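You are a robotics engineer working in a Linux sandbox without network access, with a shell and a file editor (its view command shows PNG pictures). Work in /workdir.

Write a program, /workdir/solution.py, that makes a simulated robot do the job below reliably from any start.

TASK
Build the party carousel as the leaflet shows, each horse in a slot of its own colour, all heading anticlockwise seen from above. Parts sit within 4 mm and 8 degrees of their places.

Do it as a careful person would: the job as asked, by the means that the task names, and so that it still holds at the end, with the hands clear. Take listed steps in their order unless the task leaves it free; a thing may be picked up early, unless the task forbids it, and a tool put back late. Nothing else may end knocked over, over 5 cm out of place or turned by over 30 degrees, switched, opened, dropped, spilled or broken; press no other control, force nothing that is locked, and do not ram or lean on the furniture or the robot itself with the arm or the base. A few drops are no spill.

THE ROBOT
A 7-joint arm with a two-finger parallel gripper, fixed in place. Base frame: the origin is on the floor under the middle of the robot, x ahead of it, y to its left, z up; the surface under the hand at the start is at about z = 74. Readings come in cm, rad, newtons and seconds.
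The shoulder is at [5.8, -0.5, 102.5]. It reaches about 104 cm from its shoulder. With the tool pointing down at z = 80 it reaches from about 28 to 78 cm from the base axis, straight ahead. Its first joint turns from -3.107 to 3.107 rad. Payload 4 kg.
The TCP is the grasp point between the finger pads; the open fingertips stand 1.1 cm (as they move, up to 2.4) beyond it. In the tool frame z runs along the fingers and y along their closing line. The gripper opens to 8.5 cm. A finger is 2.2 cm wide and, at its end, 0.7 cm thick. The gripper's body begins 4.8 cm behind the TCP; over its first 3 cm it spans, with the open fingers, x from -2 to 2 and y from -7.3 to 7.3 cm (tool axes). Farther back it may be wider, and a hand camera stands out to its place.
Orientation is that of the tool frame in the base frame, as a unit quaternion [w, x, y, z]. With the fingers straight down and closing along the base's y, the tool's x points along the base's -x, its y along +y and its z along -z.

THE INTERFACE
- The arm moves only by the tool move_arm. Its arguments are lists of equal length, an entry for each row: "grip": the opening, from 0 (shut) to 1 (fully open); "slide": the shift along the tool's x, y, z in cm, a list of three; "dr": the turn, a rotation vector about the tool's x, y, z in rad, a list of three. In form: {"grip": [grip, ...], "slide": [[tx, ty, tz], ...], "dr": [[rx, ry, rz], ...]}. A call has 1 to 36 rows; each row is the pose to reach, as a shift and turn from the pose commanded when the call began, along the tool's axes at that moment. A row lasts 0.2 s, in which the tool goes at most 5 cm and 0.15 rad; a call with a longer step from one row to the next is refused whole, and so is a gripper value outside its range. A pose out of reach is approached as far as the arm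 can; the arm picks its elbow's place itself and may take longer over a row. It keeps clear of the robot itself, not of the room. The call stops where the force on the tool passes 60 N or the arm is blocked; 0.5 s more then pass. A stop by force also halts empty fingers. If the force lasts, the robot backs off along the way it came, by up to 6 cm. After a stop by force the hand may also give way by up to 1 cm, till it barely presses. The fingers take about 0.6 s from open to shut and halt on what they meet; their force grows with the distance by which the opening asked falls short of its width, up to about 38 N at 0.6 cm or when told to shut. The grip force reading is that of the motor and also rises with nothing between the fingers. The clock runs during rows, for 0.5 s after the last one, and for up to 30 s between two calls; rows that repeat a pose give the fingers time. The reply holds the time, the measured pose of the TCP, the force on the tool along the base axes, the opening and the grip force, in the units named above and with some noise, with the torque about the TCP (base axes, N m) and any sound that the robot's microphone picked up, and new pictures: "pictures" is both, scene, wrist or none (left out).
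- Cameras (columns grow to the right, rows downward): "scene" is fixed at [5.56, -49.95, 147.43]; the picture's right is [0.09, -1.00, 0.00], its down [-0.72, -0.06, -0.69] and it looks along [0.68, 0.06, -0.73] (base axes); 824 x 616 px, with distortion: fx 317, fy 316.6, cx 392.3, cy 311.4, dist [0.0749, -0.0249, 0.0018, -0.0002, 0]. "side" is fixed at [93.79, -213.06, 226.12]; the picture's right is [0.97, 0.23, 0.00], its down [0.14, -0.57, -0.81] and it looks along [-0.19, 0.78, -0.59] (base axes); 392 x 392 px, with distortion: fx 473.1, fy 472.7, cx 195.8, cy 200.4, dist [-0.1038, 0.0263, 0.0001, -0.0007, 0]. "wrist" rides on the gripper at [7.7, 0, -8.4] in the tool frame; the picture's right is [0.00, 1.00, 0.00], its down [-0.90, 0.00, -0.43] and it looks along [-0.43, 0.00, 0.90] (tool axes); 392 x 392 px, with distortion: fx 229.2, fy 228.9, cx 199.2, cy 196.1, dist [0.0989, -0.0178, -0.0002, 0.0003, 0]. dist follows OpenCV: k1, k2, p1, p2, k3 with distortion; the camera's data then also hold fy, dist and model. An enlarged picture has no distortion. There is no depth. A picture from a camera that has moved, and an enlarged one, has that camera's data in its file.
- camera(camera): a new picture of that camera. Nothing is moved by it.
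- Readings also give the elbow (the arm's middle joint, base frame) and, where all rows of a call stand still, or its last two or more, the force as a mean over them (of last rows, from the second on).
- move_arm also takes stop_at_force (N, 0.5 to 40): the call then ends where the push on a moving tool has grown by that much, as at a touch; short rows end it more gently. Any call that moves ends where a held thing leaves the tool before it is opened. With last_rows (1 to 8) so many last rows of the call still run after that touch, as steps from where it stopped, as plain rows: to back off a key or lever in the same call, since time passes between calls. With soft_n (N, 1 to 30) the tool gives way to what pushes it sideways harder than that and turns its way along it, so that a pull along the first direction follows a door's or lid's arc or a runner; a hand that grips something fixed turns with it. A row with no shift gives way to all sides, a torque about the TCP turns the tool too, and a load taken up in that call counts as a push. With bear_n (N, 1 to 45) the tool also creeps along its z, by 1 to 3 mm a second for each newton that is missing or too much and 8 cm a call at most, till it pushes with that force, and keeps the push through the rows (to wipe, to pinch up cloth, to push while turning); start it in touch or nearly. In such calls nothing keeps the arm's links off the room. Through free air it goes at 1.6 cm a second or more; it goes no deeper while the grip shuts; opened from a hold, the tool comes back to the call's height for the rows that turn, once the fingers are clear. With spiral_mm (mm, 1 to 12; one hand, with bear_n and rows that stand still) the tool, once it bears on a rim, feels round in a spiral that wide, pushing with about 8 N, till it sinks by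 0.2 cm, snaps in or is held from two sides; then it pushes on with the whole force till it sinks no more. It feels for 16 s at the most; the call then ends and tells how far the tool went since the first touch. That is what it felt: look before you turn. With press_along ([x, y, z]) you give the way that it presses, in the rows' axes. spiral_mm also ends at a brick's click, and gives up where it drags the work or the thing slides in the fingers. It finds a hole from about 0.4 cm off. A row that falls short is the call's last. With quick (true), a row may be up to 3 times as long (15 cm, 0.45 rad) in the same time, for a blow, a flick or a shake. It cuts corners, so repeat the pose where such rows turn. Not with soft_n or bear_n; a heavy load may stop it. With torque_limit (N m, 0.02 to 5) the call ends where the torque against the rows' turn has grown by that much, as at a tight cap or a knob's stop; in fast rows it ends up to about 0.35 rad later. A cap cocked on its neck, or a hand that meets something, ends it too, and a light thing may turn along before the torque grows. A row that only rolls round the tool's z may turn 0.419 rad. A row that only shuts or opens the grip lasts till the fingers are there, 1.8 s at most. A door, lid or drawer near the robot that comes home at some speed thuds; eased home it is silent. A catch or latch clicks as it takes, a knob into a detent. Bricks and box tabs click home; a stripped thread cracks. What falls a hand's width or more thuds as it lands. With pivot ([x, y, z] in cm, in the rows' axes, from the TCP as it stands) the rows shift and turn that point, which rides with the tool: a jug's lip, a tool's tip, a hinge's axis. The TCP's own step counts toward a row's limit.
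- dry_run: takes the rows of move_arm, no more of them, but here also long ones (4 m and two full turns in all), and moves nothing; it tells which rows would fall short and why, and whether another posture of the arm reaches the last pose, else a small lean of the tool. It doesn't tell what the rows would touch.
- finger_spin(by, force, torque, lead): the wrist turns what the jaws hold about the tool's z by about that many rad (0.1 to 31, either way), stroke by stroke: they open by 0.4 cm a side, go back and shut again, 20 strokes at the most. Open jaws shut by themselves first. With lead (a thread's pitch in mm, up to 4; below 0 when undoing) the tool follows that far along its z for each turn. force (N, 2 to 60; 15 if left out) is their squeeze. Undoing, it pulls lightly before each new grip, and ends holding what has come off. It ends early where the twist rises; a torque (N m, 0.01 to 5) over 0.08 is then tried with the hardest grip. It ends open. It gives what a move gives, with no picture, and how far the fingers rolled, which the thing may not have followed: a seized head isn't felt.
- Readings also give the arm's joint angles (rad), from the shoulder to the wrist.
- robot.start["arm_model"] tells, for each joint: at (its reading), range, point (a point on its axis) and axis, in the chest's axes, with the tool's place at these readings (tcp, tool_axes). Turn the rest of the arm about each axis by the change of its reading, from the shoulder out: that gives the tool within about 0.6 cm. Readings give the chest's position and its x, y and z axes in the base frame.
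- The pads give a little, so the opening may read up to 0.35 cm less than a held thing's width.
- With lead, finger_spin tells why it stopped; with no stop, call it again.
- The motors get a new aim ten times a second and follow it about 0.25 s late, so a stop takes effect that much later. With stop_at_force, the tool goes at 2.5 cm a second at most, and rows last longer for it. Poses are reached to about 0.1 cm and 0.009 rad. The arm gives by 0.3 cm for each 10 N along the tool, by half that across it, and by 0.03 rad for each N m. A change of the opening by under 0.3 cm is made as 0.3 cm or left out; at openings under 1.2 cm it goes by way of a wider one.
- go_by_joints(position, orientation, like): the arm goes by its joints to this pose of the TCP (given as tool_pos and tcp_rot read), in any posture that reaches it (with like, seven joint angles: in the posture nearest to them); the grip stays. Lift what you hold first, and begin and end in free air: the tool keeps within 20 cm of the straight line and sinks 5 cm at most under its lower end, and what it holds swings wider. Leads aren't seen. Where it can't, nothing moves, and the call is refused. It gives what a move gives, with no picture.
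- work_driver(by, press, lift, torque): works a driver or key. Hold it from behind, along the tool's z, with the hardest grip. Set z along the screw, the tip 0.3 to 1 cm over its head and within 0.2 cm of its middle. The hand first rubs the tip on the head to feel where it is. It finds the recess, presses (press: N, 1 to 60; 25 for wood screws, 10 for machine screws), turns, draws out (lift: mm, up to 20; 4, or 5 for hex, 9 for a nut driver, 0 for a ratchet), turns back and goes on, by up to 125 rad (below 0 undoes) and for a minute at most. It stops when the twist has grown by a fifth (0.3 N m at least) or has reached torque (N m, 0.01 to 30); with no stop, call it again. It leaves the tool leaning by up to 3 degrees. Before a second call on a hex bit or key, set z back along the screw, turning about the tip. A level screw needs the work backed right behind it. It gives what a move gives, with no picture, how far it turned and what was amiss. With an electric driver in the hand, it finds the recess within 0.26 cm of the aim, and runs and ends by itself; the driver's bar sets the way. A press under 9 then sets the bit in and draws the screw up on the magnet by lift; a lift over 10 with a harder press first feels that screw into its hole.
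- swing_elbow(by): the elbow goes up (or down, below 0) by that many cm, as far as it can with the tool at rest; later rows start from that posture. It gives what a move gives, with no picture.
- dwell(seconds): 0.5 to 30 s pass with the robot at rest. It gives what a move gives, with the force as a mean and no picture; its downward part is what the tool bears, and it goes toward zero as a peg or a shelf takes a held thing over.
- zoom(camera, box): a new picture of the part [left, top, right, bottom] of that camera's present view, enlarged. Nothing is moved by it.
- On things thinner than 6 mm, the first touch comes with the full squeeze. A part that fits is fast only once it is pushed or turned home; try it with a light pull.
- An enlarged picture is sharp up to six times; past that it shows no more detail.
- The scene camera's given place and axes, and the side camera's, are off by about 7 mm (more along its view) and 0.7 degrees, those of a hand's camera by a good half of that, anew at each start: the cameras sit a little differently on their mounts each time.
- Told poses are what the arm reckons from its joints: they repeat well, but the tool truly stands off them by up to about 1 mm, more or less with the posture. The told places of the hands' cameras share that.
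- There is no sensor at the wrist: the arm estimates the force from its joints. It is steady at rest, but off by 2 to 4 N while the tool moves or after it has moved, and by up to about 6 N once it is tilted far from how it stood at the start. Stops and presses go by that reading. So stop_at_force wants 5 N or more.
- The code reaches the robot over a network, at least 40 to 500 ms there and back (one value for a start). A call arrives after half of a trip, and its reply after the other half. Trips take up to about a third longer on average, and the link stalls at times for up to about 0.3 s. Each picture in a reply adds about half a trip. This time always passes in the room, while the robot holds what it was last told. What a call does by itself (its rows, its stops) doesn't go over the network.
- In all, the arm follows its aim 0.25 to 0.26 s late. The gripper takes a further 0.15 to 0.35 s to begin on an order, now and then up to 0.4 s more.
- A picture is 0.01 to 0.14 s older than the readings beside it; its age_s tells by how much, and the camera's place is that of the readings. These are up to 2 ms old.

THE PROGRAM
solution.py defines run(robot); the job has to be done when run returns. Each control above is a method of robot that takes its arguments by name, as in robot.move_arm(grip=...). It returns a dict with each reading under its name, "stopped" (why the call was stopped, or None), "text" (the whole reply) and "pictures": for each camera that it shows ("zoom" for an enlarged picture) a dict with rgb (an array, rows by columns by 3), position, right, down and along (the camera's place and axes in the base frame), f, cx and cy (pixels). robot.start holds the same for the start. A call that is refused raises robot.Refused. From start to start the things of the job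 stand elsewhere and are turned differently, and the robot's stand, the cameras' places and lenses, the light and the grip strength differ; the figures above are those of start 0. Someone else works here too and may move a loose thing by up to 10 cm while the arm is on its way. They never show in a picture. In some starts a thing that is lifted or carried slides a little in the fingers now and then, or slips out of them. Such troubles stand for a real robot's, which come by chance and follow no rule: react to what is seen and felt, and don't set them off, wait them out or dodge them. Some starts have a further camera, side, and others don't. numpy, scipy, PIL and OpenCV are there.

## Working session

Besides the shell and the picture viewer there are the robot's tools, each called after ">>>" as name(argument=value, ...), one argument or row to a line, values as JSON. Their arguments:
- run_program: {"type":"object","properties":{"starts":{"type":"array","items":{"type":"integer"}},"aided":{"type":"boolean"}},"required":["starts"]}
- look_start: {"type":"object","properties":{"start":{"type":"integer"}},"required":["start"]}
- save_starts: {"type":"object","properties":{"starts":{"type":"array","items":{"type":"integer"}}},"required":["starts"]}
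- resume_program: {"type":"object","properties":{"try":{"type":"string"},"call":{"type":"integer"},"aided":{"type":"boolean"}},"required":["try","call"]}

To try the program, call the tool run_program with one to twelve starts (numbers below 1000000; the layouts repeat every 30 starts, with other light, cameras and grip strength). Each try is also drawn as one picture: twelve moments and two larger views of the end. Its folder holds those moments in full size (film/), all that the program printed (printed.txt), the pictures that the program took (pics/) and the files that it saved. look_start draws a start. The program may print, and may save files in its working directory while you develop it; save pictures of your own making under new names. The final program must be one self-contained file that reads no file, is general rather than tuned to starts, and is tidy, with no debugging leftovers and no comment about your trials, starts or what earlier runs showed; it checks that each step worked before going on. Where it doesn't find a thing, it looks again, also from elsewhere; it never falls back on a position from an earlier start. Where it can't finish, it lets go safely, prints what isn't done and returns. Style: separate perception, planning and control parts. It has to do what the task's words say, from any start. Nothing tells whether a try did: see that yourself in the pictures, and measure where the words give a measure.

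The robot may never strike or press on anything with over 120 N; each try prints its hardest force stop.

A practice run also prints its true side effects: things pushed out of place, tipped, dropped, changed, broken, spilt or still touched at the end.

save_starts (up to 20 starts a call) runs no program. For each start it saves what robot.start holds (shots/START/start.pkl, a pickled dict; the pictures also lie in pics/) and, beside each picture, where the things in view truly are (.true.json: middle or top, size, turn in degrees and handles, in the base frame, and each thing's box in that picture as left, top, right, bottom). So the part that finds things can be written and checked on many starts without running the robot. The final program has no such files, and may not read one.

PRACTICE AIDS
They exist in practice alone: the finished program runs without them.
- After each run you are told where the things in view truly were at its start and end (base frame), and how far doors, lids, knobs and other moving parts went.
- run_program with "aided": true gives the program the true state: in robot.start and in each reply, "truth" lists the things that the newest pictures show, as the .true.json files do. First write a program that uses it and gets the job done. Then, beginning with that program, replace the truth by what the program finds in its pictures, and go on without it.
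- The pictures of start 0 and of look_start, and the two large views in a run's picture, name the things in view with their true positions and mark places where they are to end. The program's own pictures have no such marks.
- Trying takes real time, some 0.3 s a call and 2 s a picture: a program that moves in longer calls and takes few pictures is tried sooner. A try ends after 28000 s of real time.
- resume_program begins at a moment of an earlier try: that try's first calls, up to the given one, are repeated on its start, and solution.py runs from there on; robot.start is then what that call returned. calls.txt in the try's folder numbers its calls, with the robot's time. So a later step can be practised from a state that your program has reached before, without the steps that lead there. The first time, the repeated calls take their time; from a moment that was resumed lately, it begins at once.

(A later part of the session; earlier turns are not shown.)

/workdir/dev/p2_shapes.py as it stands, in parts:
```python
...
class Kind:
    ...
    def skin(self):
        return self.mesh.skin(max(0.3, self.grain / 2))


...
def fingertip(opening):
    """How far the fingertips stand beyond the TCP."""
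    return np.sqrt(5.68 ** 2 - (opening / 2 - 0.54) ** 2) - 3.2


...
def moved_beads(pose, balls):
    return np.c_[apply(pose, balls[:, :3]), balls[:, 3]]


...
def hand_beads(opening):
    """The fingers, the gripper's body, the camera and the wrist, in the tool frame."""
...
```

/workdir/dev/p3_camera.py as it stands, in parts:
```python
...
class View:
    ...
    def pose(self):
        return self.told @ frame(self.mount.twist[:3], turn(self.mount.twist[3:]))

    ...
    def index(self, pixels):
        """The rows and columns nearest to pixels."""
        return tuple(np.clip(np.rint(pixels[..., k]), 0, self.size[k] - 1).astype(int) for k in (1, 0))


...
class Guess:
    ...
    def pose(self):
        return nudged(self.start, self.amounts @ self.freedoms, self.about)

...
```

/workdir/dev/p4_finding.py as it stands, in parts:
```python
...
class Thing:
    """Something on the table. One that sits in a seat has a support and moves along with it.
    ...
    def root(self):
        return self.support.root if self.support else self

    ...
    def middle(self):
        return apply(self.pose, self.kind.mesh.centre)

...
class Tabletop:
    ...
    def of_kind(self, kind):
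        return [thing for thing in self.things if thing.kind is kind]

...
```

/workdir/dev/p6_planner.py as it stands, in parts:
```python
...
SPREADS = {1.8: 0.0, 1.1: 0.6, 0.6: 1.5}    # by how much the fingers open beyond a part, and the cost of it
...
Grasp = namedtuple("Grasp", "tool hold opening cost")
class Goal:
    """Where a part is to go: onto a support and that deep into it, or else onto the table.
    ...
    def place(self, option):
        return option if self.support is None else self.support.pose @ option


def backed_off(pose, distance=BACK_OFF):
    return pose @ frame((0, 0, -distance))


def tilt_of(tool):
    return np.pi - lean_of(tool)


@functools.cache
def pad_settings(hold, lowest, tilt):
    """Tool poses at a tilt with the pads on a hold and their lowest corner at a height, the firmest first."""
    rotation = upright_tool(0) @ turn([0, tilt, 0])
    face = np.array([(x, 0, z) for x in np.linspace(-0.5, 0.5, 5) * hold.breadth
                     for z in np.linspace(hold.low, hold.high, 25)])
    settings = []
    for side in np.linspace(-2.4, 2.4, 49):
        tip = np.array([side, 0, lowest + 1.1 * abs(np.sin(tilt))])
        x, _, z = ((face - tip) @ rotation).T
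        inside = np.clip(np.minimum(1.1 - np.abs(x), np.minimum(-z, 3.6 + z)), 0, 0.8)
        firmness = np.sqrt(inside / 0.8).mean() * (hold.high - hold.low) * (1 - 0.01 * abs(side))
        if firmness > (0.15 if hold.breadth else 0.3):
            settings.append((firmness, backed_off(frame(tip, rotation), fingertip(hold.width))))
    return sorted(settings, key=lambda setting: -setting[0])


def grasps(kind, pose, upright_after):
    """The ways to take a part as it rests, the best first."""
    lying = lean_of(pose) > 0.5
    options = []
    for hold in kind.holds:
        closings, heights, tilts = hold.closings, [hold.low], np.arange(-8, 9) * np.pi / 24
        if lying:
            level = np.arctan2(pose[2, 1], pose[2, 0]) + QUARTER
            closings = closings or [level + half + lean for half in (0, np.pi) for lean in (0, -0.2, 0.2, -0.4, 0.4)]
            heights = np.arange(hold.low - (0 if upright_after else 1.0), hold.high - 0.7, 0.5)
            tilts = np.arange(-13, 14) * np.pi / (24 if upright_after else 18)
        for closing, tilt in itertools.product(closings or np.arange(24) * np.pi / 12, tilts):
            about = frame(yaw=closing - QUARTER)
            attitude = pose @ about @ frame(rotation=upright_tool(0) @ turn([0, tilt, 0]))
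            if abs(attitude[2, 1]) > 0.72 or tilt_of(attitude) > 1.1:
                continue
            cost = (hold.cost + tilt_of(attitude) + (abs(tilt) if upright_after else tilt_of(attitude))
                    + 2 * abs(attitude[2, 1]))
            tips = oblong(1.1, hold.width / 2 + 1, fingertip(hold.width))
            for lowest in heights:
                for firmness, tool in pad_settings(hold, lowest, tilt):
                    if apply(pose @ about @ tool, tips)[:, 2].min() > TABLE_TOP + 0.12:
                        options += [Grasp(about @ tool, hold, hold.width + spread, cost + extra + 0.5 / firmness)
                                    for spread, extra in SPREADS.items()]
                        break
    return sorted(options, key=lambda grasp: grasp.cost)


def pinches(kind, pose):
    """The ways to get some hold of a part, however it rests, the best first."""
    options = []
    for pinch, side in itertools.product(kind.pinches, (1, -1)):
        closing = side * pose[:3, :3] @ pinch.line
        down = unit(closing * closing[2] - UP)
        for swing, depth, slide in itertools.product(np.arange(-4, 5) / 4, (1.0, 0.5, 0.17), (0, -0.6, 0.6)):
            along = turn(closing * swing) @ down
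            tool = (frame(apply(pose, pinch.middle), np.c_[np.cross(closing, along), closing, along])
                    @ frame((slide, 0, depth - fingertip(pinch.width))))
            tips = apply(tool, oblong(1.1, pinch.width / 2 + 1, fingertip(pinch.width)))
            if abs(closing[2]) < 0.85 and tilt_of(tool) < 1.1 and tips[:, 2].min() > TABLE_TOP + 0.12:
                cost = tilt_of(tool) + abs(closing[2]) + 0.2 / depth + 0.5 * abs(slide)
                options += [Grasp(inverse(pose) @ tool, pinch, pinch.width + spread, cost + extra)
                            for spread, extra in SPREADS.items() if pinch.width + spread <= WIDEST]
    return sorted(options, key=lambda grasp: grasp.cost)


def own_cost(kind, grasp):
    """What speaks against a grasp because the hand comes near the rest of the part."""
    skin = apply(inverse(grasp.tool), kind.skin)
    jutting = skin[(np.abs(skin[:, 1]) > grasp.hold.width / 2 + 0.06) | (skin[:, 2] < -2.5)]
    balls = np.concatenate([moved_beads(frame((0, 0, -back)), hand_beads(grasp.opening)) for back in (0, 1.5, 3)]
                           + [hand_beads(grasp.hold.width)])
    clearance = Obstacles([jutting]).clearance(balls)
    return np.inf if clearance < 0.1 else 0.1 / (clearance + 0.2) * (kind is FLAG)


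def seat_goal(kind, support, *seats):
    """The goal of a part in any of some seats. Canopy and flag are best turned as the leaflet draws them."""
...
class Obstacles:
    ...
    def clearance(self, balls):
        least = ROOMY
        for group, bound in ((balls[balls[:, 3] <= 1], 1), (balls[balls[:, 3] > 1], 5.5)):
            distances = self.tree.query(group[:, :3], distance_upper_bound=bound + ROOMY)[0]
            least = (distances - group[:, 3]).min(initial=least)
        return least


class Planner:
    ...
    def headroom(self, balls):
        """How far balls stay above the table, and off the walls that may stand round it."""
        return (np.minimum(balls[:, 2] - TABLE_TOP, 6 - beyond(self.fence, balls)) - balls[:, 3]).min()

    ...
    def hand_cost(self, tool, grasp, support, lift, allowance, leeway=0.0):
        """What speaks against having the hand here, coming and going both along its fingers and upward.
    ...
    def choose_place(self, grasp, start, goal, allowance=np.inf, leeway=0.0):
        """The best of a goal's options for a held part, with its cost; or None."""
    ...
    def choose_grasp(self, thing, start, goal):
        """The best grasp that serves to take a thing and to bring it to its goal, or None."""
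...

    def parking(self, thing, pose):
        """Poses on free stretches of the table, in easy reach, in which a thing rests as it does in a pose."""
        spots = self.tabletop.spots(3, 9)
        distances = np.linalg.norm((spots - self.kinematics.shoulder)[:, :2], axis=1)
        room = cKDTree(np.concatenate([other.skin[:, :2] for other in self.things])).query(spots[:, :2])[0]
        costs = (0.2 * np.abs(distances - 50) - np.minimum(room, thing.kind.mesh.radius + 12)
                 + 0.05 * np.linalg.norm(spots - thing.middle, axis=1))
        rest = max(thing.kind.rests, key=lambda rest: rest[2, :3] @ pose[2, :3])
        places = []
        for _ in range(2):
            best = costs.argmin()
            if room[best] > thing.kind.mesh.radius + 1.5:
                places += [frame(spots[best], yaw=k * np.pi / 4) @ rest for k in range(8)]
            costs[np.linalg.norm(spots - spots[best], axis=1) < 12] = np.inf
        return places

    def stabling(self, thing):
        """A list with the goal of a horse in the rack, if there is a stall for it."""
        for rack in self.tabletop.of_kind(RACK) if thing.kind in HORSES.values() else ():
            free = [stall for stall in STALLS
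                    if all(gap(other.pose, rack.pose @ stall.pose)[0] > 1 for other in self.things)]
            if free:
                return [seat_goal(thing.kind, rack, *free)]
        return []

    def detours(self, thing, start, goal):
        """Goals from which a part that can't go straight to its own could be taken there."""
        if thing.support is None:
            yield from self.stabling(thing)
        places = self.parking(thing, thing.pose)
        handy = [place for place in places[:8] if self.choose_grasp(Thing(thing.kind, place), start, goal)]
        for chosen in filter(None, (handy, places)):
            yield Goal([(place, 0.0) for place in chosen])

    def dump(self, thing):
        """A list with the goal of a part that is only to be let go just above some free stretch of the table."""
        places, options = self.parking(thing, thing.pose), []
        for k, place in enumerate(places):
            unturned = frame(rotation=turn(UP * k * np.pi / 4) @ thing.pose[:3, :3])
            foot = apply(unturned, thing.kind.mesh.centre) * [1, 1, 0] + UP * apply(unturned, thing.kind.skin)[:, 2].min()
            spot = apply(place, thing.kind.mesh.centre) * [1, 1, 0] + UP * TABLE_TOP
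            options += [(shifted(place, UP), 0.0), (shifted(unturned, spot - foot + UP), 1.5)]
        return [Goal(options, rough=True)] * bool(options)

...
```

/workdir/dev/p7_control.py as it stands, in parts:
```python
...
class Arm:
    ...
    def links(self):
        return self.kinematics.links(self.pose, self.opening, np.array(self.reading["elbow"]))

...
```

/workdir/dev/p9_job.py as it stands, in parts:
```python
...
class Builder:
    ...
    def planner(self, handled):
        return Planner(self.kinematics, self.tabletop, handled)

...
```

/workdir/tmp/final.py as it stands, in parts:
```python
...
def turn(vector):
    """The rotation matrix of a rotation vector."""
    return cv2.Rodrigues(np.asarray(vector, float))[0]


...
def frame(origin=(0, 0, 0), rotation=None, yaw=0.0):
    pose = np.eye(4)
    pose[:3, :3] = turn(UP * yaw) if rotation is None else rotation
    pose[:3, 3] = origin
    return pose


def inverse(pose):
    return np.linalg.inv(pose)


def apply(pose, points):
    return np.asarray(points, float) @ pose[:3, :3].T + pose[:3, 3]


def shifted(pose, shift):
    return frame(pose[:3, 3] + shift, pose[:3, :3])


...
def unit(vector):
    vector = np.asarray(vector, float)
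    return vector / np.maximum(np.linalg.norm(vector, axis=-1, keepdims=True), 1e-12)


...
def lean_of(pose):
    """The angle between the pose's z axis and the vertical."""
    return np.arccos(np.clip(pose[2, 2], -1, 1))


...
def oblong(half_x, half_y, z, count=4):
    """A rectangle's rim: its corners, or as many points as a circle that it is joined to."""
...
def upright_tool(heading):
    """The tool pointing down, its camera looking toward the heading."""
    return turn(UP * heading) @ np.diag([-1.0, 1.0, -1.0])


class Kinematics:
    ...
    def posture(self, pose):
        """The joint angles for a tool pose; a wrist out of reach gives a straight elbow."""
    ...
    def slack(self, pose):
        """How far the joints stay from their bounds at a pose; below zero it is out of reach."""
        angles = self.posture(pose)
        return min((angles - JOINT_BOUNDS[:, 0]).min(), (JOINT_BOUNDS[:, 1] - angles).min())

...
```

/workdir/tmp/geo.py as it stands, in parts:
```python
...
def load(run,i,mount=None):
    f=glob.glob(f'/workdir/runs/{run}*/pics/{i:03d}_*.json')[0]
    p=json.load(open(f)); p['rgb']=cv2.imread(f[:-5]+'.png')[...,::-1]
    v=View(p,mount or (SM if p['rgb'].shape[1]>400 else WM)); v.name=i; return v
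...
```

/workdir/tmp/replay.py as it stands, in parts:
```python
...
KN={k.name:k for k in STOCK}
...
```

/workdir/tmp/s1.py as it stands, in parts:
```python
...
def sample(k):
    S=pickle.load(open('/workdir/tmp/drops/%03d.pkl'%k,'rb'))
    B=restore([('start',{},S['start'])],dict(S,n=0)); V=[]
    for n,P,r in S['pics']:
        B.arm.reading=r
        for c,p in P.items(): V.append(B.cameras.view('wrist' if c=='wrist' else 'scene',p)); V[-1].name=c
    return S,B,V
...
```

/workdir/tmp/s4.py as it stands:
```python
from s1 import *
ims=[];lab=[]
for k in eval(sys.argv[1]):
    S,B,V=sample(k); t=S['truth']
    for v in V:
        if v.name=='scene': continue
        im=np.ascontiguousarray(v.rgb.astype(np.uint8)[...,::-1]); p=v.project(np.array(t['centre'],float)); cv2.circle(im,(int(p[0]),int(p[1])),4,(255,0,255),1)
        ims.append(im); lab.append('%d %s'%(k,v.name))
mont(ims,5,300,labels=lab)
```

```bash
cd /workdir/tmp; cat > s7.py <<'EOF'
from s1 import *
import os
for k in eval(sys.argv[1]):
    if not os.path.exists('drops/pose%03d.npy'%k): continue
    S,B,V=sample(k); kind=KN[S['kind']]; W=B.tabletop; part=Thing(kind,np.load('drops/pose%03d.npy'%k)); 
    goal=None
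    for kd,sup,seat in STEPS:
        if kd is kind:
            s=W.of_kind(sup); 
            s=s[0] if s and s[0].root.kind is BASE else Thing(sup,shifted(W.things[0].pose,UP*{DECK:11.85,COLUMN:1.9,POST:13.75,CANOPY:18}[sup]),W.things[0])
            if all(gap(o.pose,s.pose@seat.pose)[0]>1 for o in W.things): goal=seat_goal(kind,s,seat); break
    W.things.append(part); P=B.planner(part); t0=time.time(); out=[]
    d=lambda g:'-' if g is None else 'w%.1f+%.1f/t%d'%(g.hold.width,g.opening-g.hold.width,57.3*tilt_of(part.pose@g.tool))
    g=P.choose_grasp(part,B.arm.aim,goal); out.append(d(g))
    if g is None:
        out.append('det '+' '.join(d(P.choose_grasp(part,B.arm.aim,x)) for x in P.detours(part,B.arm.aim,goal)))
        t1=time.time(); out.append('pinch '+' '.join(d(P.choose_grasp(part,B.arm.aim,x)) for x in P.dump(part))+' (%.0f)'%(time.time()-t1))
    print(k,kind.name[:6],'z%.1f t%d'%(part.middle[2]-74,lean_of(part.pose)*57.3),' | '.join(out),'%.0fs'%(time.time()-t0),flush=True)
EOF
(OMP_NUM_THREADS=1 python3 s7.py "range(0,42)" > o1.txt 2>&1 &  OMP_NUM_THREADS=1 python3 s7.py "range(42,84)" > o2.txt 2>&1; wait); cat o1.txt o2.txt
```

```text
0 blue h z5.6 t0 w0.7+1.8/t0 0s
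1 pink h z0.7 t85 - | det - - | pinch - (0) 1s
2 blue h z3.1 t56 w0.6+1.8/t18 0s
3 green  z6.3 t0 w0.7+1.8/t0 0s
9 flag z0.7 t90 w1.8+1.8/t11 0s
10 pink h z6.4 t0 w0.7+1.8/t0 0s
11 green  z3.4 t69 w0.6+1.8/t39 0s
12 pink h z1.5 t74 - | det - - | pinch w5.8+1.8/t0 (0) 1s
13 blue h z1.0 t81 - | det - - | pinch - (0) 1s
14 green  z0.8 t98 - | det - w0.7+0.6/t2 | pinch w5.8+1.8/t1 (0) 1s
15 jar z2.1 t0 w3.4+1.8/t0 0s
16 jar z1.7 t90 w3.4+1.1/t32 1s
17 jar z1.7 t90 w3.4+1.8/t15 0s
18 flag z0.5 t90 - | det w1.8+1.8/t15 w1.8+1.8/t15 | pinch w6.0+1.8/t14 (0) 1s
19 blue h z1.7 t76 - | det - - | pinch w0.7+1.8/t25 (0) 2s
20 green  z5.1 t126 - | det - - | pinch w0.6+1.8/t14 (3) 3s
22 green  z2.0 t69 - | det - - | pinch w5.8+1.8/t0 (0) 1s
23 jar z2.0 t89 w3.4+1.8/t29 0s
24 jar z1.9 t81 w3.4+1.8/t1 0s
25 jar z2.1 t0 w3.4+1.8/t0 0s
26 flag z0.6 t90 - | det w1.8+1.8/t29 w1.8+1.8/t29 | pinch w1.8+1.8/t28 (0) 1s
27 column z1.7 t90 w3.6+1.8/t11 1s
28 pink h z6.4 t0 w0.7+1.8/t0 0s
29 blue h z6.4 t0 w0.7+1.8/t0 0s
30 green  z1.7 t86 w0.7+1.8/t29 0s
31 pink h z0.9 t89 - | det - - | pinch w4.7+1.8/t0 (0) 1s
32 blue h z1.0 t79 - | det - - | pinch w5.8+1.8/t3 (0) 1s
33 green  z1.0 t78 - | det - - | pinch w4.7+1.8/t11 (0) 1s
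34 deck z0.9 t0 w4.0+1.8/t0 0s
35 jar z2.0 t68 w3.4+1.8/t1 0s
36 jar z2.1 t0 w3.4+1.8/t0 0s
37 jar z1.7 t90 w3.4+1.8/t45 0s
38 jar z2.1 t0 w3.4+1.8/t7 0s
39 post z1.6 t89 - | det - - | pinch w6.9+1.1/t42 (0) 3s
40 canopy z4.3 t18 w3.2+1.8/t18 0s
41 flag z0.6 t89 w1.8+1.8/t13 0s
42 blue h z5.6 t0 w0.7+1.8/t0 0s
43 pink h z1.2 t99 - | det - w0.7+1.8/t9 | pinch w5.8+1.8/t1 (0) 1s
44 jar z2.1 t0 w3.4+1.8/t0 0s
46 canopy z2.2 t0 w3.2+1.8/t0 0s
47 flag z0.7 t89 w1.8+1.8/t14 0s
48 pink h z6.4 t0 w0.7+1.8/t0 0s
49 green  z6.4 t0 w0.7+1.8/t0 0s
50 blue h z2.1 t67 - | det - - | pinch w0.7+1.8/t2 (0) 2s
51 green  z0.3 t90 w0.7+1.1/t0 0s
53 jar z1.7 t89 w3.4+1.8/t23 1s
54 jar z2.1 t0 w3.4+1.8/t0 0s
55 jar z2.1 t0 w3.4+1.8/t0 0s
57 post z18.4 t28 w3.6+1.8/t28 0s
61 deck z6.5 t35 w4.0+1.8/t20 0s
63 jar z2.1 t0 w3.4+1.8/t0 0s
64 jar z2.1 t0 w3.4+1.8/t0 0s
65 jar z2.1 t0 w3.4+1.8/t0 0s
67 canopy z2.2 t0 w3.2+1.8/t0 0s
68 flag z0.7 t89 w1.8+1.8/t0 0s
69 pink h z0.3 t89 - | det - w0.7+1.8/t0 | pinch w4.7+1.8/t0 (0) 0s
70 blue h z0.3 t89 - | det - w0.7+0.6/t0 | pinch w2.9+1.8/t0 (0) 0s
71 green  z6.3 t0 w0.7+1.8/t0 0s
73 blue h z2.9 t98 - | det - - | pinch w1.4+1.8/t17 (1) 1s
74 green  z1.6 t105 - | det - w0.7+1.1/t20 | pinch w5.8+1.8/t31 (0) 1s
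75 jar z2.1 t0 w3.4+1.8/t0 0s
76 jar z2.1 t0 w3.4+1.8/t0 0s
77 flag z0.7 t89 w1.8+0.6/t14 0s
78 green  z3.2 t86 - | det - - | pinch - (1) 1s
79 jar z1.6 t89 w3.4+1.8/t0 0s
80 jar z2.1 t0 w3.4+1.8/t0 0s
81 jar z1.5 t89 w3.4+1.8/t7 0s
82 canopy z20.2 t0 w3.2+1.8/t0 0s
83 flag z0.7 t90 w1.8+1.8/t7 0s
```

```bash
cd /workdir/tmp; cat > s8.py <<'EOF'
from s1 import *
from collections import Counter
for k in eval(sys.argv[1]):
    S,B,V=sample(k); kind=KN[S['kind']]; W=B.tabletop; part=Thing(kind,np.load('drops/pose%03d.npy'%k)); W.things.append(part); P=B.planner(part)
    D=P.dump(part); C=Counter(); best={}
    for g in pinches(kind,part.pose):
        tool=part.pose@g.tool; key=(g.hold.width,tuple(g.hold.middle))
        cl=min(P.obstacles.clearance(moved_beads(tool,hand_beads(o))) for o in (g.opening,g.hold.width))
        r='hand' if P.hand_cost(tool,g,None,4,9)==np.inf else 'own' if own_cost(kind,g)==np.inf else 'ok' if D and P.choose_place(g,tool,D[0]) else 'place'
        C[key,r]+=1; best[key]=max(best.get(key,-9),round(cl,2))
    print(k,len(D),part.middle,B.kinematics.slack(frame(part.middle,upright_tool(1))),dict(C),best)
EOF
OMP_NUM_THREADS=1 python3 s8.py "[1,13,78]"; python3 s4.py "[1,13,78]"
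```

```text
1 1 [67.34 31.73 74.68] 0.23122305414110933 {((4.7, (1.5, 0, 5.27)), 'hand'): 90, ((0.74, (0, 0, 8.4)), 'hand'): 98, ((0.74, (0, 0, 8.4)), 'own'): 10, ((4.7, (1.5, 0, 5.27)), 'own'): 6, ((0.74, (0, 0, 8.4)), 'place'): 12} {(4.7, (1.5, 0, 5.27)): np.float64(0.19), (0.74, (0, 0, 8.4)): np.float64(0.2)}
13 1 [28.62 42.86 74.97] -0.20587605219354543 {((0.74, (0, 0, 8.4)), 'hand'): 318, ((4.7, (1.5, 0, 5.27)), 'hand'): 168} {(0.74, (0, 0, 8.4)): np.float64(-0.16), (4.7, (1.5, 0, 5.27)): np.float64(-0.21)}
78 1 [ 37.19 -16.09  77.19] 0.17541590484318492 {((2.87, (-1.6, 0, 4.27)), 'hand'): 486, ((4.7, (1.5, 0, 5.27)), 'hand'): 486, ((1.4, (0, 0, 0.8)), 'hand'): 486, ((5.8, (-0.05, 0, 4)), 'hand'): 438, ((0.74, (0, 0, 8.4)), 'hand'): 486} {(2.87, (-1.6, 0, 4.27)): np.float64(-0.22), (4.7, (1.5, 0, 5.27)): np.float64(-0.59), (1.4, (0, 0, 0.8)): np.float64(-0.47), (5.8, (-0.05, 0, 4)): np.float64(-0.28), (0.74, (0, 0, 8.4)): np.float64(-0.05)}
```

View /workdir/tmp/a.png

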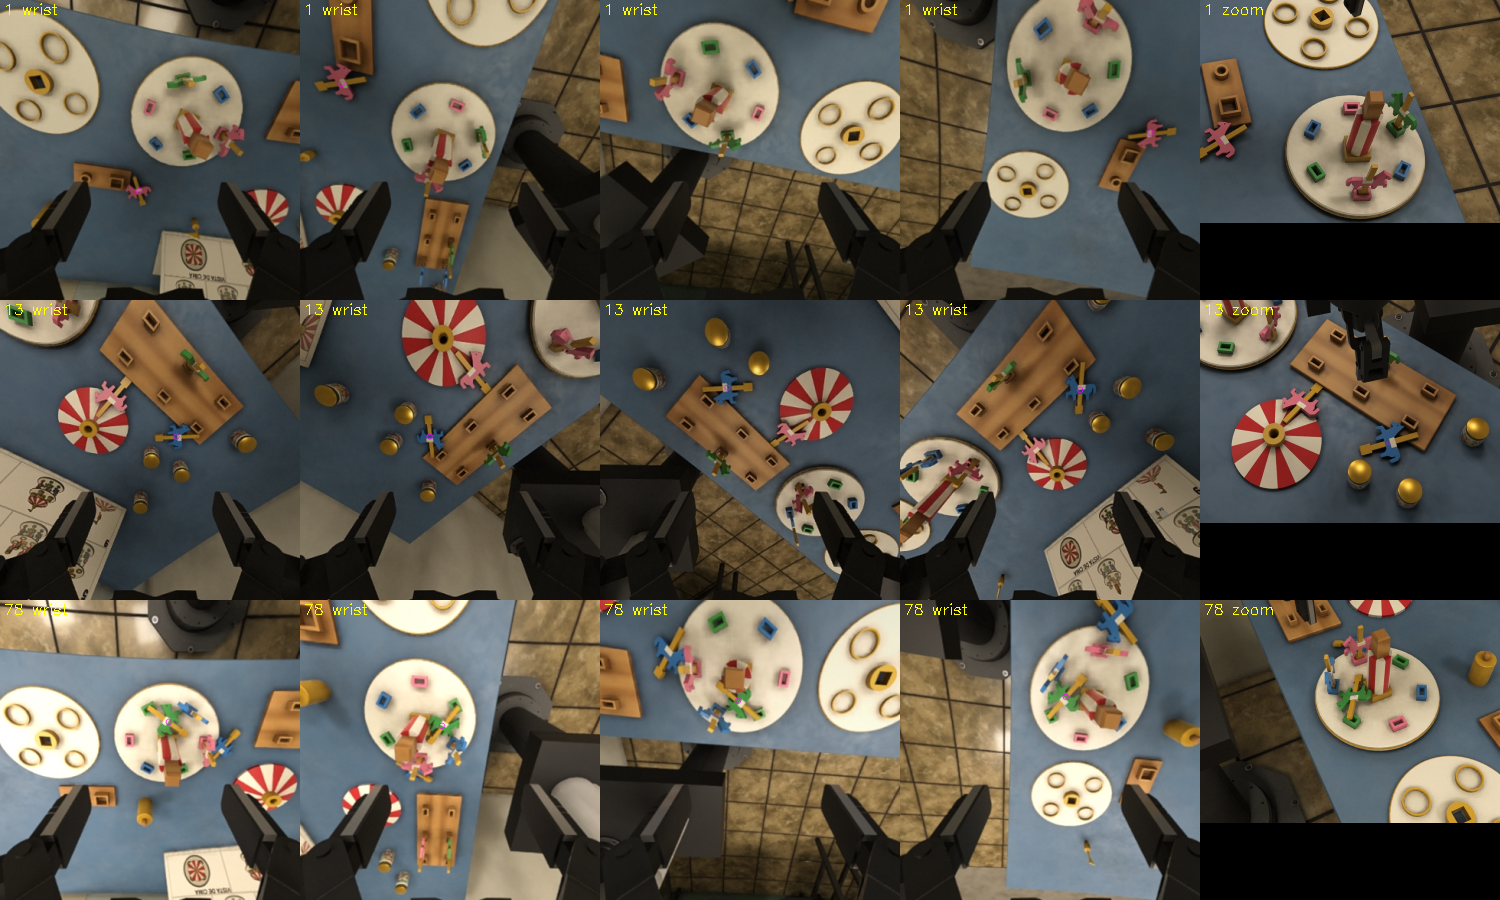

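```bash
cd /workdir; python3 - <<'EOF'
p='dev/p6_planner.py'; s=open(p).read()
a=s.index("def pinches("); b=s.index("def own_cost(")
s=s[:a]+'''def pinches(kind, pose):
    """The ways to get some hold of a part, however it rests, the best first."""
    options = []
    for pinch, side, levelling in itertools.product(kind.pinches, (1, -1), (0, 0.3)):
        line, middle = side * pose[:3, :3] @ pinch.line, apply(pose, pinch.middle)
        askew = np.clip(np.arcsin(0.999 * line[2]), -levelling, levelling)
        closing = turn(unit(np.cross(UP, line)) * askew) @ line
        if abs(closing[2]) > 0.85 or (levelling and abs(askew) < 0.02):
            continue
        down = unit(closing * closing[2] - UP)
        for swing, slide in itertools.product(np.arange(-4, 5) / 4, (0, -0.6, 0.6)):
            along = turn(closing * swing) @ down
            touch = (frame(middle, np.c_[np.cross(closing, along), closing, along])
                     @ frame((slide, 0, abs(line @ along) * pinch.width / 2 - fingertip(pinch.width))))
            tips = apply(touch, oblong(1.1, pinch.width / 2 + 1, fingertip(pinch.width)))
            most = (tips[:, 2].min() - TABLE_TOP - 0.12) / -along[2]
            for depth in np.unique(np.minimum([0.15, 0.5, 1.0], most)) if most > 0.03 and along[2] < -0.45 else ():
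                cost = tilt_of(touch) + abs(closing[2]) + abs(askew) + 0.3 / (depth + 0.1) + 0.5 * abs(slide)
                options += [Grasp(inverse(pose) @ backed_off(touch, -depth), pinch, pinch.width + spread, cost + extra)
                            for spread, extra in SPREADS.items() if pinch.width + spread <= WIDEST]
    return sorted(options, key=lambda grasp: grasp.cost)


'''+s[b:]
open(p,'w').write(s)
EOF
cd tmp; OMP_NUM_THREADS=1 python3 s8.py "[1,13,78]"
```

```text
1 1 [67.34 31.73 74.68] 0.23122305414110933 {((0.74, (0, 0, 8.4)), 'hand'): 498, ((4.7, (1.5, 0, 5.27)), 'hand'): 440, ((2.87, (-1.6, 0, 4.27)), 'own'): 42, ((1.4, (0, 0, 0.8)), 'hand'): 30, ((2.87, (-1.6, 0, 4.27)), 'place'): 18, ((0.74, (0, 0, 8.4)), 'own'): 18, ((1.4, (0, 0, 0.8)), 'place'): 36, ((5.8, (-0.05, 0, 4)), 'place'): 12, ((4.7, (1.5, 0, 5.27)), 'own'): 16, ((5.8, (-0.05, 0, 4)), 'hand'): 6, ((0.74, (0, 0, 8.4)), 'place'): 12, ((2.87, (-1.6, 0, 4.27)), 'hand'): 6} {(0.74, (0, 0, 8.4)): np.float64(0.22), (4.7, (1.5, 0, 5.27)): np.float64(0.22), (2.87, (-1.6, 0, 4.27)): np.float64(2.5), (1.4, (0, 0, 0.8)): np.float64(2.5), (5.8, (-0.05, 0, 4)): np.float64(0.72)}
13 1 [28.62 42.86 74.97] -0.20587605219354543 {((4.7, (1.5, 0, 5.27)), 'hand'): 624, ((0.74, (0, 0, 8.4)), 'hand'): 828, ((2.87, (-1.6, 0, 4.27)), 'hand'): 118, ((5.8, (-0.05, 0, 4)), 'hand'): 126, ((1.4, (0, 0, 0.8)), 'hand'): 48, ((2.87, (-1.6, 0, 4.27)), 'own'): 36, ((2.87, (-1.6, 0, 4.27)), 'ok'): 2} {(4.7, (1.5, 0, 5.27)): np.float64(-0.19), (0.74, (0, 0, 8.4)): np.float64(-0.16), (2.87, (-1.6, 0, 4.27)): np.float64(0.79), (5.8, (-0.05, 0, 4)): np.float64(-0.12), (1.4, (0, 0, 0.8)): np.float64(-0.09)}
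78 1 [ 37.19 -16.09  77.19] 0.17541590484318492 {((2.87, (-1.6, 0, 4.27)), 'hand'): 972, ((4.7, (1.5, 0, 5.27)), 'hand'): 972, ((1.4, (0, 0, 0.8)), 'hand'): 972, ((5.8, (-0.05, 0, 4)), 'hand'): 960, ((0.74, (0, 0, 8.4)), 'hand'): 972, ((0.6, (0, 0, 0.8)), 'hand'): 378, ((0.6, (0, 0, 8.4)), 'hand'): 378, ((0.6, (-2.3, 0, 5.1)), 'hand'): 378, ((0.6, (2, 0, 6.5)), 'hand'): 378, ((0.6, (2, 0, 4.2)), 'hand'): 378, ((0.6, (0, 0, 4.5)), 'hand'): 378} {(2.87, (-1.6, 0, 4.27)): np.float64(-0.21), (4.7, (1.5, 0, 5.27)): np.float64(-0.25), (1.4, (0, 0, 0.8)): np.float64(-0.48), (5.8, (-0.05, 0, 4)): np.float64(-0.26), (0.74, (0, 0, 8.4)): np.float64(0.07), (0.6, (0, 0, 0.8)): np.float64(-0.55), (0.6, (0, 0, 8.4)): np.float64(-0.22), (0.6, (-2.3, 0, 5.1)): np.float64(0.06), (0.6, (2, 0, 6.5)): np.float64(-0.48), (0.6, (2, 0, 4.2)): np.float64(-0.56), (0.6, (0, 0, 4.5)): np.float64(-0.08)}
```

```bash
cd /workdir/tmp; cat > s9.py <<'EOF'
from s1 import *
k=1
S,B,V=sample(k); kind=KN[S['kind']]; W=B.tabletop; part=Thing(kind,np.load('drops/pose%03d.npy'%k)); W.things.append(part); P=B.planner(part)
D=P.dump(part)[0]; print(W.edge.points[W.edge.vertices].round(0).tolist(),B.kinematics.shoulder)
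print([(t.kind.name,t.middle.round(0)) for t in W.things if t.support is None])
g=[g for g in pinches(kind,part.pose) if g.hold.width==1.4 and P.hand_cost(part.pose@g.tool,g,None,4,9)<9][0]
for o,d in D.options[::3]:
    tool=o@g.tool; balls=B.kinematics.links(tool,g.opening)
    print(o[:3,3],d,B.kinematics.posture(tool),'%.2f %.2f %.2f'%(B.kinematics.slack(tool),P.headroom(balls),P.obstacles.clearance(balls)),P.hand_cost(tool,g,None,2.5,9))
EOF
OMP_NUM_THREADS=1 python3 s9.py
```

```text
[[85.0, -28.0], [129.0, 16.0], [129.0, 24.0], [128.0, 26.0], [89.0, 65.0], [48.0, 105.0], [46.0, 105.0], [44.0, 104.0], [8.0, 77.0], [5.0, 74.0], [-6.0, 62.0], [-6.0, 60.0], [26.0, 27.0], [76.0, -24.0], [82.0, -28.0]] [  6.     0.01 102.49]
[('base', array([49., 22., 76.])), ('deck', array([66.,  2., 75.])), ('canopy', array([47., 54., 76.])), ('rack', array([24., 41., 75.])), ('holder', array([72., 24., 75.])), ('jar', array([39., 64., 76.])), ('post', array([89., 23., 77.])), ('jar', array([27., 56., 76.])), ('jar', array([ 6., 55., 76.])), ('jar', array([31., 72., 76.])), ('flag', array([62., 47., 77.])), ('leaflet', array([61., 68., 88.])), ('pink horse', array([67., 32., 75.]))]
[88.4   5.   75.32] 0.0 [0.11 1.51 0.   0.   0.13 1.72 3.05] -0.30 0.72 2.50 inf
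[91.33  9.29 75.39] 1.5 [ 0.09  1.5   0.    0.   -0.    1.64  1.86] -0.30 1.27 2.50 inf
[96.25  1.75 75.32] 0.0 [ 0.02  1.51  0.    0.   -0.04  1.49 -0.8 ] -0.30 0.72 2.50 inf
[91.14  0.79 75.39] 1.5 [ 0.02  1.5   0.    0.   -0.    1.64 -2.  ] -0.30 1.27 2.50 inf
[93.    9.6  75.32] 0.0 [ 0.06  1.51  0.    0.   -0.08  1.76  1.5 ] -0.30 0.72 2.50 inf
[97.29  6.67 75.39] 1.5 [0.07 1.5  0.   0.   0.   1.64 0.31] -0.30 1.27 2.50 inf
[ 86.75 -13.25  75.32] 0.0 [-0.09  1.5   0.    0.    0.14  1.58 -2.25] -0.30 0.72 2.50 inf
[85.79 -8.14 75.39] 1.5 [-0.11  1.5   0.    0.   -0.    1.65  2.84] -0.30 1.27 2.50 inf
[ 94.6  -10.    75.32] 0.0 [-0.17  1.51  0.    0.   -0.14  1.58  0.17] -0.30 0.72 2.50 inf
[ 91.67 -14.29  75.39] 1.5 [-0.15  1.5   0.    0.    0.    1.64 -1.04] -0.30 1.27 2.50 inf
[86.75 -6.75 75.32] 0.0 [-0.07  1.51  0.    0.    0.05  1.78  2.44] -0.30 0.72 2.50 inf
```

```bash
cd /workdir; cat tmp/p1.py | head -40; cat > tmp/s10.py <<'EOF'
from s1 import *
seen=set()
for k in range(84):
    S=pickle.load(open('/workdir/tmp/drops/%03d.pkl'%k,'rb'))
    if S['run'] in seen: continue
    seen.add(S['run']); S,B,V=sample(k); W=B.tabletop
    spots=W.spots(2,7); d=np.linalg.norm((spots-B.kinematics.shoulder)[:,:2],axis=1)
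    room=cKDTree(np.concatenate([o.skin[:,:2] for o in W.things])).query(spots[:,:2])[0]
    print(k,[(a,round(room[(d>a)&(d<a+6)].max(initial=0),1)) for a in range(28,80,6)])
EOF
cd tmp; OMP_NUM_THREADS=1 python3 s10.py | sed 's/np.float64//g'
```

```text
# offline planner test on true layouts
from f2 import *
lib.NOTE=lambda *a:0
def world(s):
    st=pickle.load(open(f'shots/{s}/start.pkl','rb'))
    class R: start=st
    a=Arm(R); C=Cameras(R,a); W=Tabletop()
    for t in sorted(truth(s),key=lambda t:'base' not in t['name']):
        if t['tilt']>5: continue
        k=NAME[t['name']]; P=frame(yaw=np.radians(t['yaw'])); c=np.array(t['centre'])-apply(P,k.mesh.centre); c[2]=75 if 'horse' in k.name else 74
        W.things.append(Thing(k,shifted(P,c)))
    W.trace_edge([C.first['scene']]); W.seek([C.first['scene']],[LEAFLET],.4)
    return a,C,W
STEPS=[(COLUMN,'base',COLUMN_SEAT)]+[(HORSES[c],'base',sl) for sl,c in zip(SLOTS,SLOT_COLOURS)]+[(DECK,'column',DECK_SEAT)]+[(JAR,'deck',RINGS[i]) for i in (0,2,1,3)]+[(POST,'column',POST_SEAT),(CANOPY,'post',CANOPY_SEAT),(FLAG,'canopy',FLAG_SEAT)]
if __name__=='__main__':
  for s in map(int,sys.argv[1:]):
    a,C,W=world(s); K=a.kinematics; base=W.things[0]; cur=K.within_reach(frame([*base.pose[:2,3],110],upright_tool(K.bearing(base.pose[:3,3])+1))); out=[]; t0=time.time()
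    sup={}
    for kind,sn,seat in STEPS:
        sup['base']=base; S=sup[sn]; built=W.borne_by(base); goal=seat_goal(kind,S,seat)
        parts=sorted([t for t in W.of_kind(kind) if t not in built],key=lambda t:np.linalg.norm(t.middle-K.shoulder))
        if not parts:
            th=Thing(kind,S.pose@seat.pose,S); W.things.append(th); sup[kind.name]=th; out.append(kind.name+':absent'); continue
        for th in parts:
            P=Planner(K,W,th); g=P.choose_grasp(th,cur,goal)
            if g: break
        if not g: out.append(kind.name+':NOGRASP'); th.pose=S.pose@seat.pose; th.support=S; sup[kind.name]=th; continue
        tool=th.pose@g.tool; r1=Planner(K,W).route(cur,backed_off(tool),g.opening,floor=93)
        skin=apply(inverse(g.tool),kind.skin); load=np.c_[skin,np.full(len(skin),.2)][::len(skin)//300+1]
        cur=shifted(tool,UP*(3 if 'horse' in kind.name else 1.5)); x=''
        if kind is POST:
            sh=list(itertools.islice(P.showings(g,cur,C.first['scene']),4)); rr=[P.route(cur,t,g.hold.width,load) is not None for t in sh]; x=' show%s'%[(round(tilt_of(t),1),int(r)) for t,r in zip(sh,rr)]
            if any(rr): cur=sh[rr.index(True)]
        pl=goal.place(P.choose_place(g,cur,goal)[0])
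        r2=P.route(cur,shifted(pl,UP*(seat.depth+2.5))@g.tool,g.hold.width,load)
        if not r1 or not r2 or x or tilt_of(tool)>.3: out.append('%s w%.1f t%.1f%s%s%s'%(kind.name[:3],g.hold.width,tilt_of(tool),'' if r1 else ' NOROUTE1','' if r2 else ' NOROUTE2',x.replace('np.float64','')))
        th.pose=pl; th.support=S; sup[kind.name]=th; cur=backed_off(pl@g.tool)
    print(s,'; '.join(out),'%.0fs'%(time.time()-t0),flush=True)
0 [(28, (0.0)), (34, (0.0)), (40, (3.4)), (46, (4.4)), (52, (6.9)), (58, (8.9)), (64, (13.7)), (70, (15.2)), (76, (16.8))]
10 [(28, (0.0)), (34, (1.8)), (40, (2.9)), (46, (9.4)), (52, (11.7)), (58, (13.4)), (64, (14.2)), (70, (13.6)), (76, (20.0))]
19 [(28, (0.0)), (34, (2.9)), (40, (6.1)), (46, (11.2)), (52, (15.2)), (58, (14.8)), (64, (16.7)), (70, (17.1)), (76, (13.3))]
27 [(28, (0.0)), (34, (0.0)), (40, (4.3)), (46, (4.6)), (52, (12.5)), (58, (18.3)), (64, (16.2)), (70, (13.2)), (76, (16.4))]
42 [(28, (0.0)), (34, (3.3)), (40, (14.4)), (46, (15.6)), (52, (8.9)), (58, (7.5)), (64, (7.0)), (70, (8.1)), (76, (12.2))]
48 [(28, (0.0)), (34, (0.0)), (40, (3.0)), (46, (4.8)), (52, (6.2)), (58, (10.3)), (64, (15.0)), (70, (17.2)), (76, (14.6))]
60 [(28, (0.0)), (34, (3.8)), (40, (5.7)), (46, (8.0)), (52, (7.2)), (58, (11.0)), (64, (16.7)), (70, (17.8)), (76, (16.2))]
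69 [(28, (0.0)), (34, (4.3)), (40, (4.4)), (46, (6.5)), (52, (8.4)), (58, (11.9)), (64, (9.6)), (70, (14.1)), (76, (16.1))]
78 [(28, (4.1)), (34, (2.5)), (40, (6.4)), (46, (12.2)), (52, (10.1)), (58, (11.2)), (64, (13.2)), (70, (17.3)), (76, (18.8))]
```

```bash
cd /workdir; python3 - <<'EOF'
p='dev/p6_planner.py'; s=open(p).read()
s=s.replace('''        if firmness > (0.15 if hold.breadth else 0.3):
''','''        if firmness > least:
''')
s=s.replace("def pad_settings(hold, lowest, tilt):","def pad_settings(hold, lowest, tilt, least):")
s=s.replace('''        closings, heights, tilts = hold.closings, [hold.low], np.arange(-8, 9) * np.pi / 24
        if lying:''','''        closings, heights, tilts = hold.closings, [hold.low], np.arange(-8, 9) * np.pi / 24
        least = 0.3 if closings is None else 0.09 if lying else 0.15
        if lying:''')
s=s.replace("heights = np.arange(hold.low - (0 if upright_after else 1.0), hold.high - 0.7, 0.5)","heights = np.arange(hold.low - (0 if upright_after and not hold.breadth else 1.0), hold.high - 0.7, 0.5)")
s=s.replace("pad_settings(hold, lowest, tilt):\n                    if","pad_settings(hold, lowest, tilt, least):\n                    if")
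s=s.replace('''                        options += [Grasp(about @ tool, hold, hold.width + spread, cost + extra + 0.5 / firmness)
''','''                        weakness = min(0.5 / firmness, 1.3 + 0.1 / firmness)
                        options += [Grasp(about @ tool, hold, hold.width + spread, cost + extra + weakness)
''')
a=s.index("    def parking("); b=s.index("    def stabling(")
s=s[:a]+'''    def parking(self, thing, pose):
        """Poses on free stretches of the table, in easy reach, in which a thing rests as it does in a pose."""
        spots = self.tabletop.spots(2, thing.kind.mesh.radius + 3)
        distances = np.linalg.norm((spots - self.kinematics.shoulder)[:, :2], axis=1)
        room = cKDTree(np.concatenate([other.skin[:, :2] for other in self.things])).query(spots[:, :2])[0]
        room -= thing.kind.mesh.radius
        costs = (np.maximum(0.2 * np.abs(distances - 52), distances - 60) - np.minimum(room, 9)
                 + 0.05 * np.linalg.norm(spots - thing.middle, axis=1))
        costs[(room < 1.5) | (distances > 70) | (distances < 33)] = np.inf
        rest = max(thing.kind.rests, key=lambda rest: rest[2, :3] @ pose[2, :3])
        places = []
        while len(places) < 24 and np.isfinite(costs).any():
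            spot = spots[costs.argmin()]
            places += [frame(spot, yaw=k * np.pi / 4) @ rest for k in range(8)]
            costs[np.linalg.norm(spots - spot, axis=1) < 12] = np.inf
        return places

'''+s[b:]
a=s.index("    def detours("); b=s.index("    def dump(")
s=s[:a]+'''    def detours(self, thing, start, goal):
        """Goals from which a part that can't go straight to its own could be taken there, the best first."""
        stalls = [] if thing.support else self.stabling(thing)
        yield from stalls
        places = self.parking(thing, thing.pose)
        for onward in (goal, *stalls):
            for first in range(0, len(places), 8):
                handy = [(place, 0.0) for place in places[first:first + 8]
                         if self.choose_grasp(Thing(thing.kind, place), start, onward)]
                if handy:
                    yield Goal(handy)
        yield from self.dump(thing)

'''+s[b:]
open(p,'w').write(s)
EOF
cd tmp; cat > s11.py <<'EOF'
"""flat horses at free spots: how many goes till they are in their slot?"""
from s1 import *
rng=np.random.default_rng(int(sys.argv[2]))
for k in eval(sys.argv[1]):
    S,B,V=sample(k); kind=KN[S['kind']]; W=B.tabletop
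    if 'horse' not in kind.name: continue
    goal=[seat_goal(kind,W.things[0],seat) for kd,sup,seat in STEPS if kd is kind and all(gap(o.pose,W.things[0].pose@seat.pose)[0]>1 for o in W.things)][0]
    for face in (1,2):
        part=Thing(kind,shifted(kind.rests[face],S['from_'][:3,3])); W.things.append(part); t0=time.time(); out=[]
        pl=B.planner(part).parking(part,part.pose); part.pose=pl[rng.integers(8)]
        d=lambda g:'w%.1f+%.1f/t%d>%d'%(g.hold.width,g.opening-g.hold.width,57.3*tilt_of(part.pose@g.tool),57.3*tilt_of(g.tool))
        for go in range(4):
            P=B.planner(part); g=P.choose_grasp(part,B.arm.aim,goal)
            if g: out.append('DONE '+d(g)); break
            for x in P.detours(part,B.arm.aim,goal):
                g=P.choose_grasp(part,B.arm.aim,x)
                if g: out.append(('dump ' if x.rough else 'rack ' if x.support else 'park ')+d(g)); part.pose=x.place(P.choose_place(g,part.pose@g.tool,x)[0]); part.support=x.support; break
            else: out.append('STUCK'); break
            if x.rough: break
        print(k,face,' | '.join(out),'%.0fs'%(time.time()-t0),flush=True); W.things.remove(part)
EOF
(OMP_NUM_THREADS=1 python3 s11.py "range(0,30)" 1 > o1.txt 2>&1 &  OMP_NUM_THREADS=1 python3 s11.py "range(30,84)" 2 > o2.txt 2>&1; wait); cat o1.txt o2.txt | paste - -
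```

```text
0 1 park w0.7+1.8/t0>90 | DONE w0.7+1.8/t60>30 9s	0 2 park w0.7+1.8/t0>90 | DONE w0.7+1.8/t60>30 6s
1 1 park w0.7+1.8/t0>90 | DONE w0.7+1.8/t60>30 7s	1 2 park w0.7+1.8/t0>90 | DONE w0.7+1.8/t37>52 3s
2 1 park w0.7+1.8/t0>90 | DONE w0.7+1.8/t60>30 7s	2 2 park w0.7+1.8/t0>90 | DONE w0.7+1.8/t60>30 3s
3 1 park w0.7+1.8/t0>90 | DONE w0.7+1.8/t60>30 7s	3 2 park w0.7+1.8/t0>90 | rack w0.7+1.8/t52>37 | DONE w0.7+1.8/t0>0 13s
10 1 dump w1.4+1.8/t0>90 15s	10 2 park w0.7+1.8/t0>90 | DONE w0.7+1.8/t37>52 2s
11 1 park w0.7+1.8/t0>90 | rack w0.7+1.8/t45>45 | DONE w0.7+1.8/t0>0 10s	11 2 DONE w0.7+1.8/t0>90 0s
12 1 park w0.7+1.8/t0>90 | rack w0.7+1.8/t45>45 | DONE w0.7+1.8/t0>0 10s	12 2 DONE w0.7+1.8/t15>75 0s
13 1 park w0.7+1.8/t0>90 | rack w0.7+1.8/t45>45 | DONE w0.6+1.8/t0>0 10s	13 2 park w0.7+1.8/t0>90 | rack w0.7+1.8/t45>45 | DONE w0.7+1.8/t0>0 11s
14 1 rack w0.7+1.8/t45>45 | DONE w0.7+1.8/t0>0 1s	14 2 DONE w0.7+1.8/t0>90 0s
19 1 rack w0.7+1.8/t52>37 | DONE w0.7+1.8/t0>0 1s	19 2 rack w0.7+1.8/t52>37 | DONE w0.7+1.8/t0>0 1s
20 1 park w0.7+1.8/t0>90 | rack w0.7+1.8/t45>45 | DONE w0.7+1.8/t0>0 11s	20 2 DONE w0.7+1.8/t30>60 0s
21 1 park w0.7+1.8/t0>90 | rack w0.7+1.8/t45>45 | DONE w0.7+1.8/t0>0 11s	21 2 park w0.7+1.8/t0>90 | rack w0.7+1.8/t52>37 | DONE w0.7+1.8/t0>0 11s
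22 1 park w0.7+1.8/t0>90 | DONE w0.7+1.8/t60>30 3s	22 2 park w0.7+1.8/t0>90 | DONE w0.7+1.8/t22>67 2s
28 1 park w0.7+1.8/t0>90 | DONE w0.7+1.8/t30>60 2s	28 2 park w0.7+1.8/t0>90 | DONE w0.7+1.8/t30>60 2s
29 1 rack w0.7+1.8/t45>45 | DONE w0.7+1.8/t0>0 1s	29 2 park w0.7+1.8/t0>90 | rack w0.7+1.8/t45>45 | DONE w0.7+1.8/t0>0 10s
30 1 park w0.7+1.8/t0>90 | DONE w0.7+1.8/t52>37 3s	30 2 park w0.7+1.8/t0>90 | DONE w0.7+1.8/t0>90 1s
31 1 DONE w0.7+1.8/t37>52 0s	31 2 DONE w0.7+1.8/t7>82 0s
32 1 park w0.7+1.8/t0>90 | rack w0.7+1.8/t45>45 | DONE w0.7+1.8/t0>0 10s	32 2 park w0.7+1.8/t0>90 | rack w0.7+1.8/t37>52 | DONE w0.7+1.8/t0>0 10s
33 1 park w0.7+1.8/t0>90 | DONE w0.7+1.8/t52>37 3s	33 2 DONE w0.7+1.8/t0>90 0s
42 1 park w0.7+1.8/t0>90 | DONE w0.7+1.8/t60>30 3s	42 2 park w0.7+1.8/t0>90 | rack w0.7+1.8/t60>30 | DONE w0.6+1.8/t0>0 10s
43 1 park w0.7+1.8/t0>90 | DONE w0.7+1.8/t60>30 3s	43 2 park w0.7+1.8/t0>90 | rack w0.7+1.8/t60>30 | DONE w0.7+1.8/t0>0 10s
48 1 dump w1.4+1.8/t0>90 15s	48 2 DONE w0.7+1.8/t7>82 0s
49 1 park w0.7+1.8/t0>90 | rack w0.7+1.8/t52>37 | DONE w0.7+1.8/t0>0 14s	49 2 DONE w0.7+1.8/t0>90 0s
50 1 park w0.7+1.8/t0>90 | rack w0.7+1.8/t52>37 | DONE w0.7+1.8/t0>0 15s	50 2 park w0.7+1.8/t0>90 | rack w0.7+1.8/t52>37 | DONE w0.7+1.8/t0>0 15s
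51 1 park w0.7+1.8/t0>90 | rack w0.7+1.8/t52>37 | DONE w0.7+1.8/t0>0 16s	51 2 DONE w0.7+1.8/t0>90 0s
60 1 park w0.7+1.8/t0>90 | DONE w0.7+1.8/t60>30 8s	60 2 park w0.7+1.8/t0>90 | DONE w0.7+1.8/t60>30 8s
69 1 park w0.7+1.8/t0>90 | DONE w0.7+1.8/t60>30 4s	69 2 park w0.7+1.8/t0>90 | rack w0.7+1.8/t60>30 | DONE w0.7+1.8/t0>0 12s
70 1 park w0.7+1.8/t0>90 | DONE w0.7+1.8/t60>30 4s	70 2 DONE w0.7+1.8/t45>45 0s
71 1 park w0.7+1.8/t0>90 | DONE w0.7+1.8/t60>30 4s	71 2 DONE w0.7+1.8/t0>90 0s
72 1 rack w0.7+1.8/t45>45 | DONE w0.7+1.8/t0>0 1s	72 2 park w0.7+1.8/t0>90 | rack w0.7+1.8/t52>37 | DONE w0.7+1.8/t0>0 11s
73 1 park w0.7+1.8/t0>90 | DONE w0.7+1.8/t60>30 4s	73 2 park w0.7+1.8/t0>90 | DONE w0.7+1.8/t30>60 2s
74 1 DONE w0.7+1.8/t60>30 1s	74 2 DONE w0.7+1.8/t0>90 0s
78 1 rack w0.7+1.8/t45>45 | DONE w0.7+1.8/t0>0 1s	78 2 DONE w0.7+1.8/t22>67 0s
```

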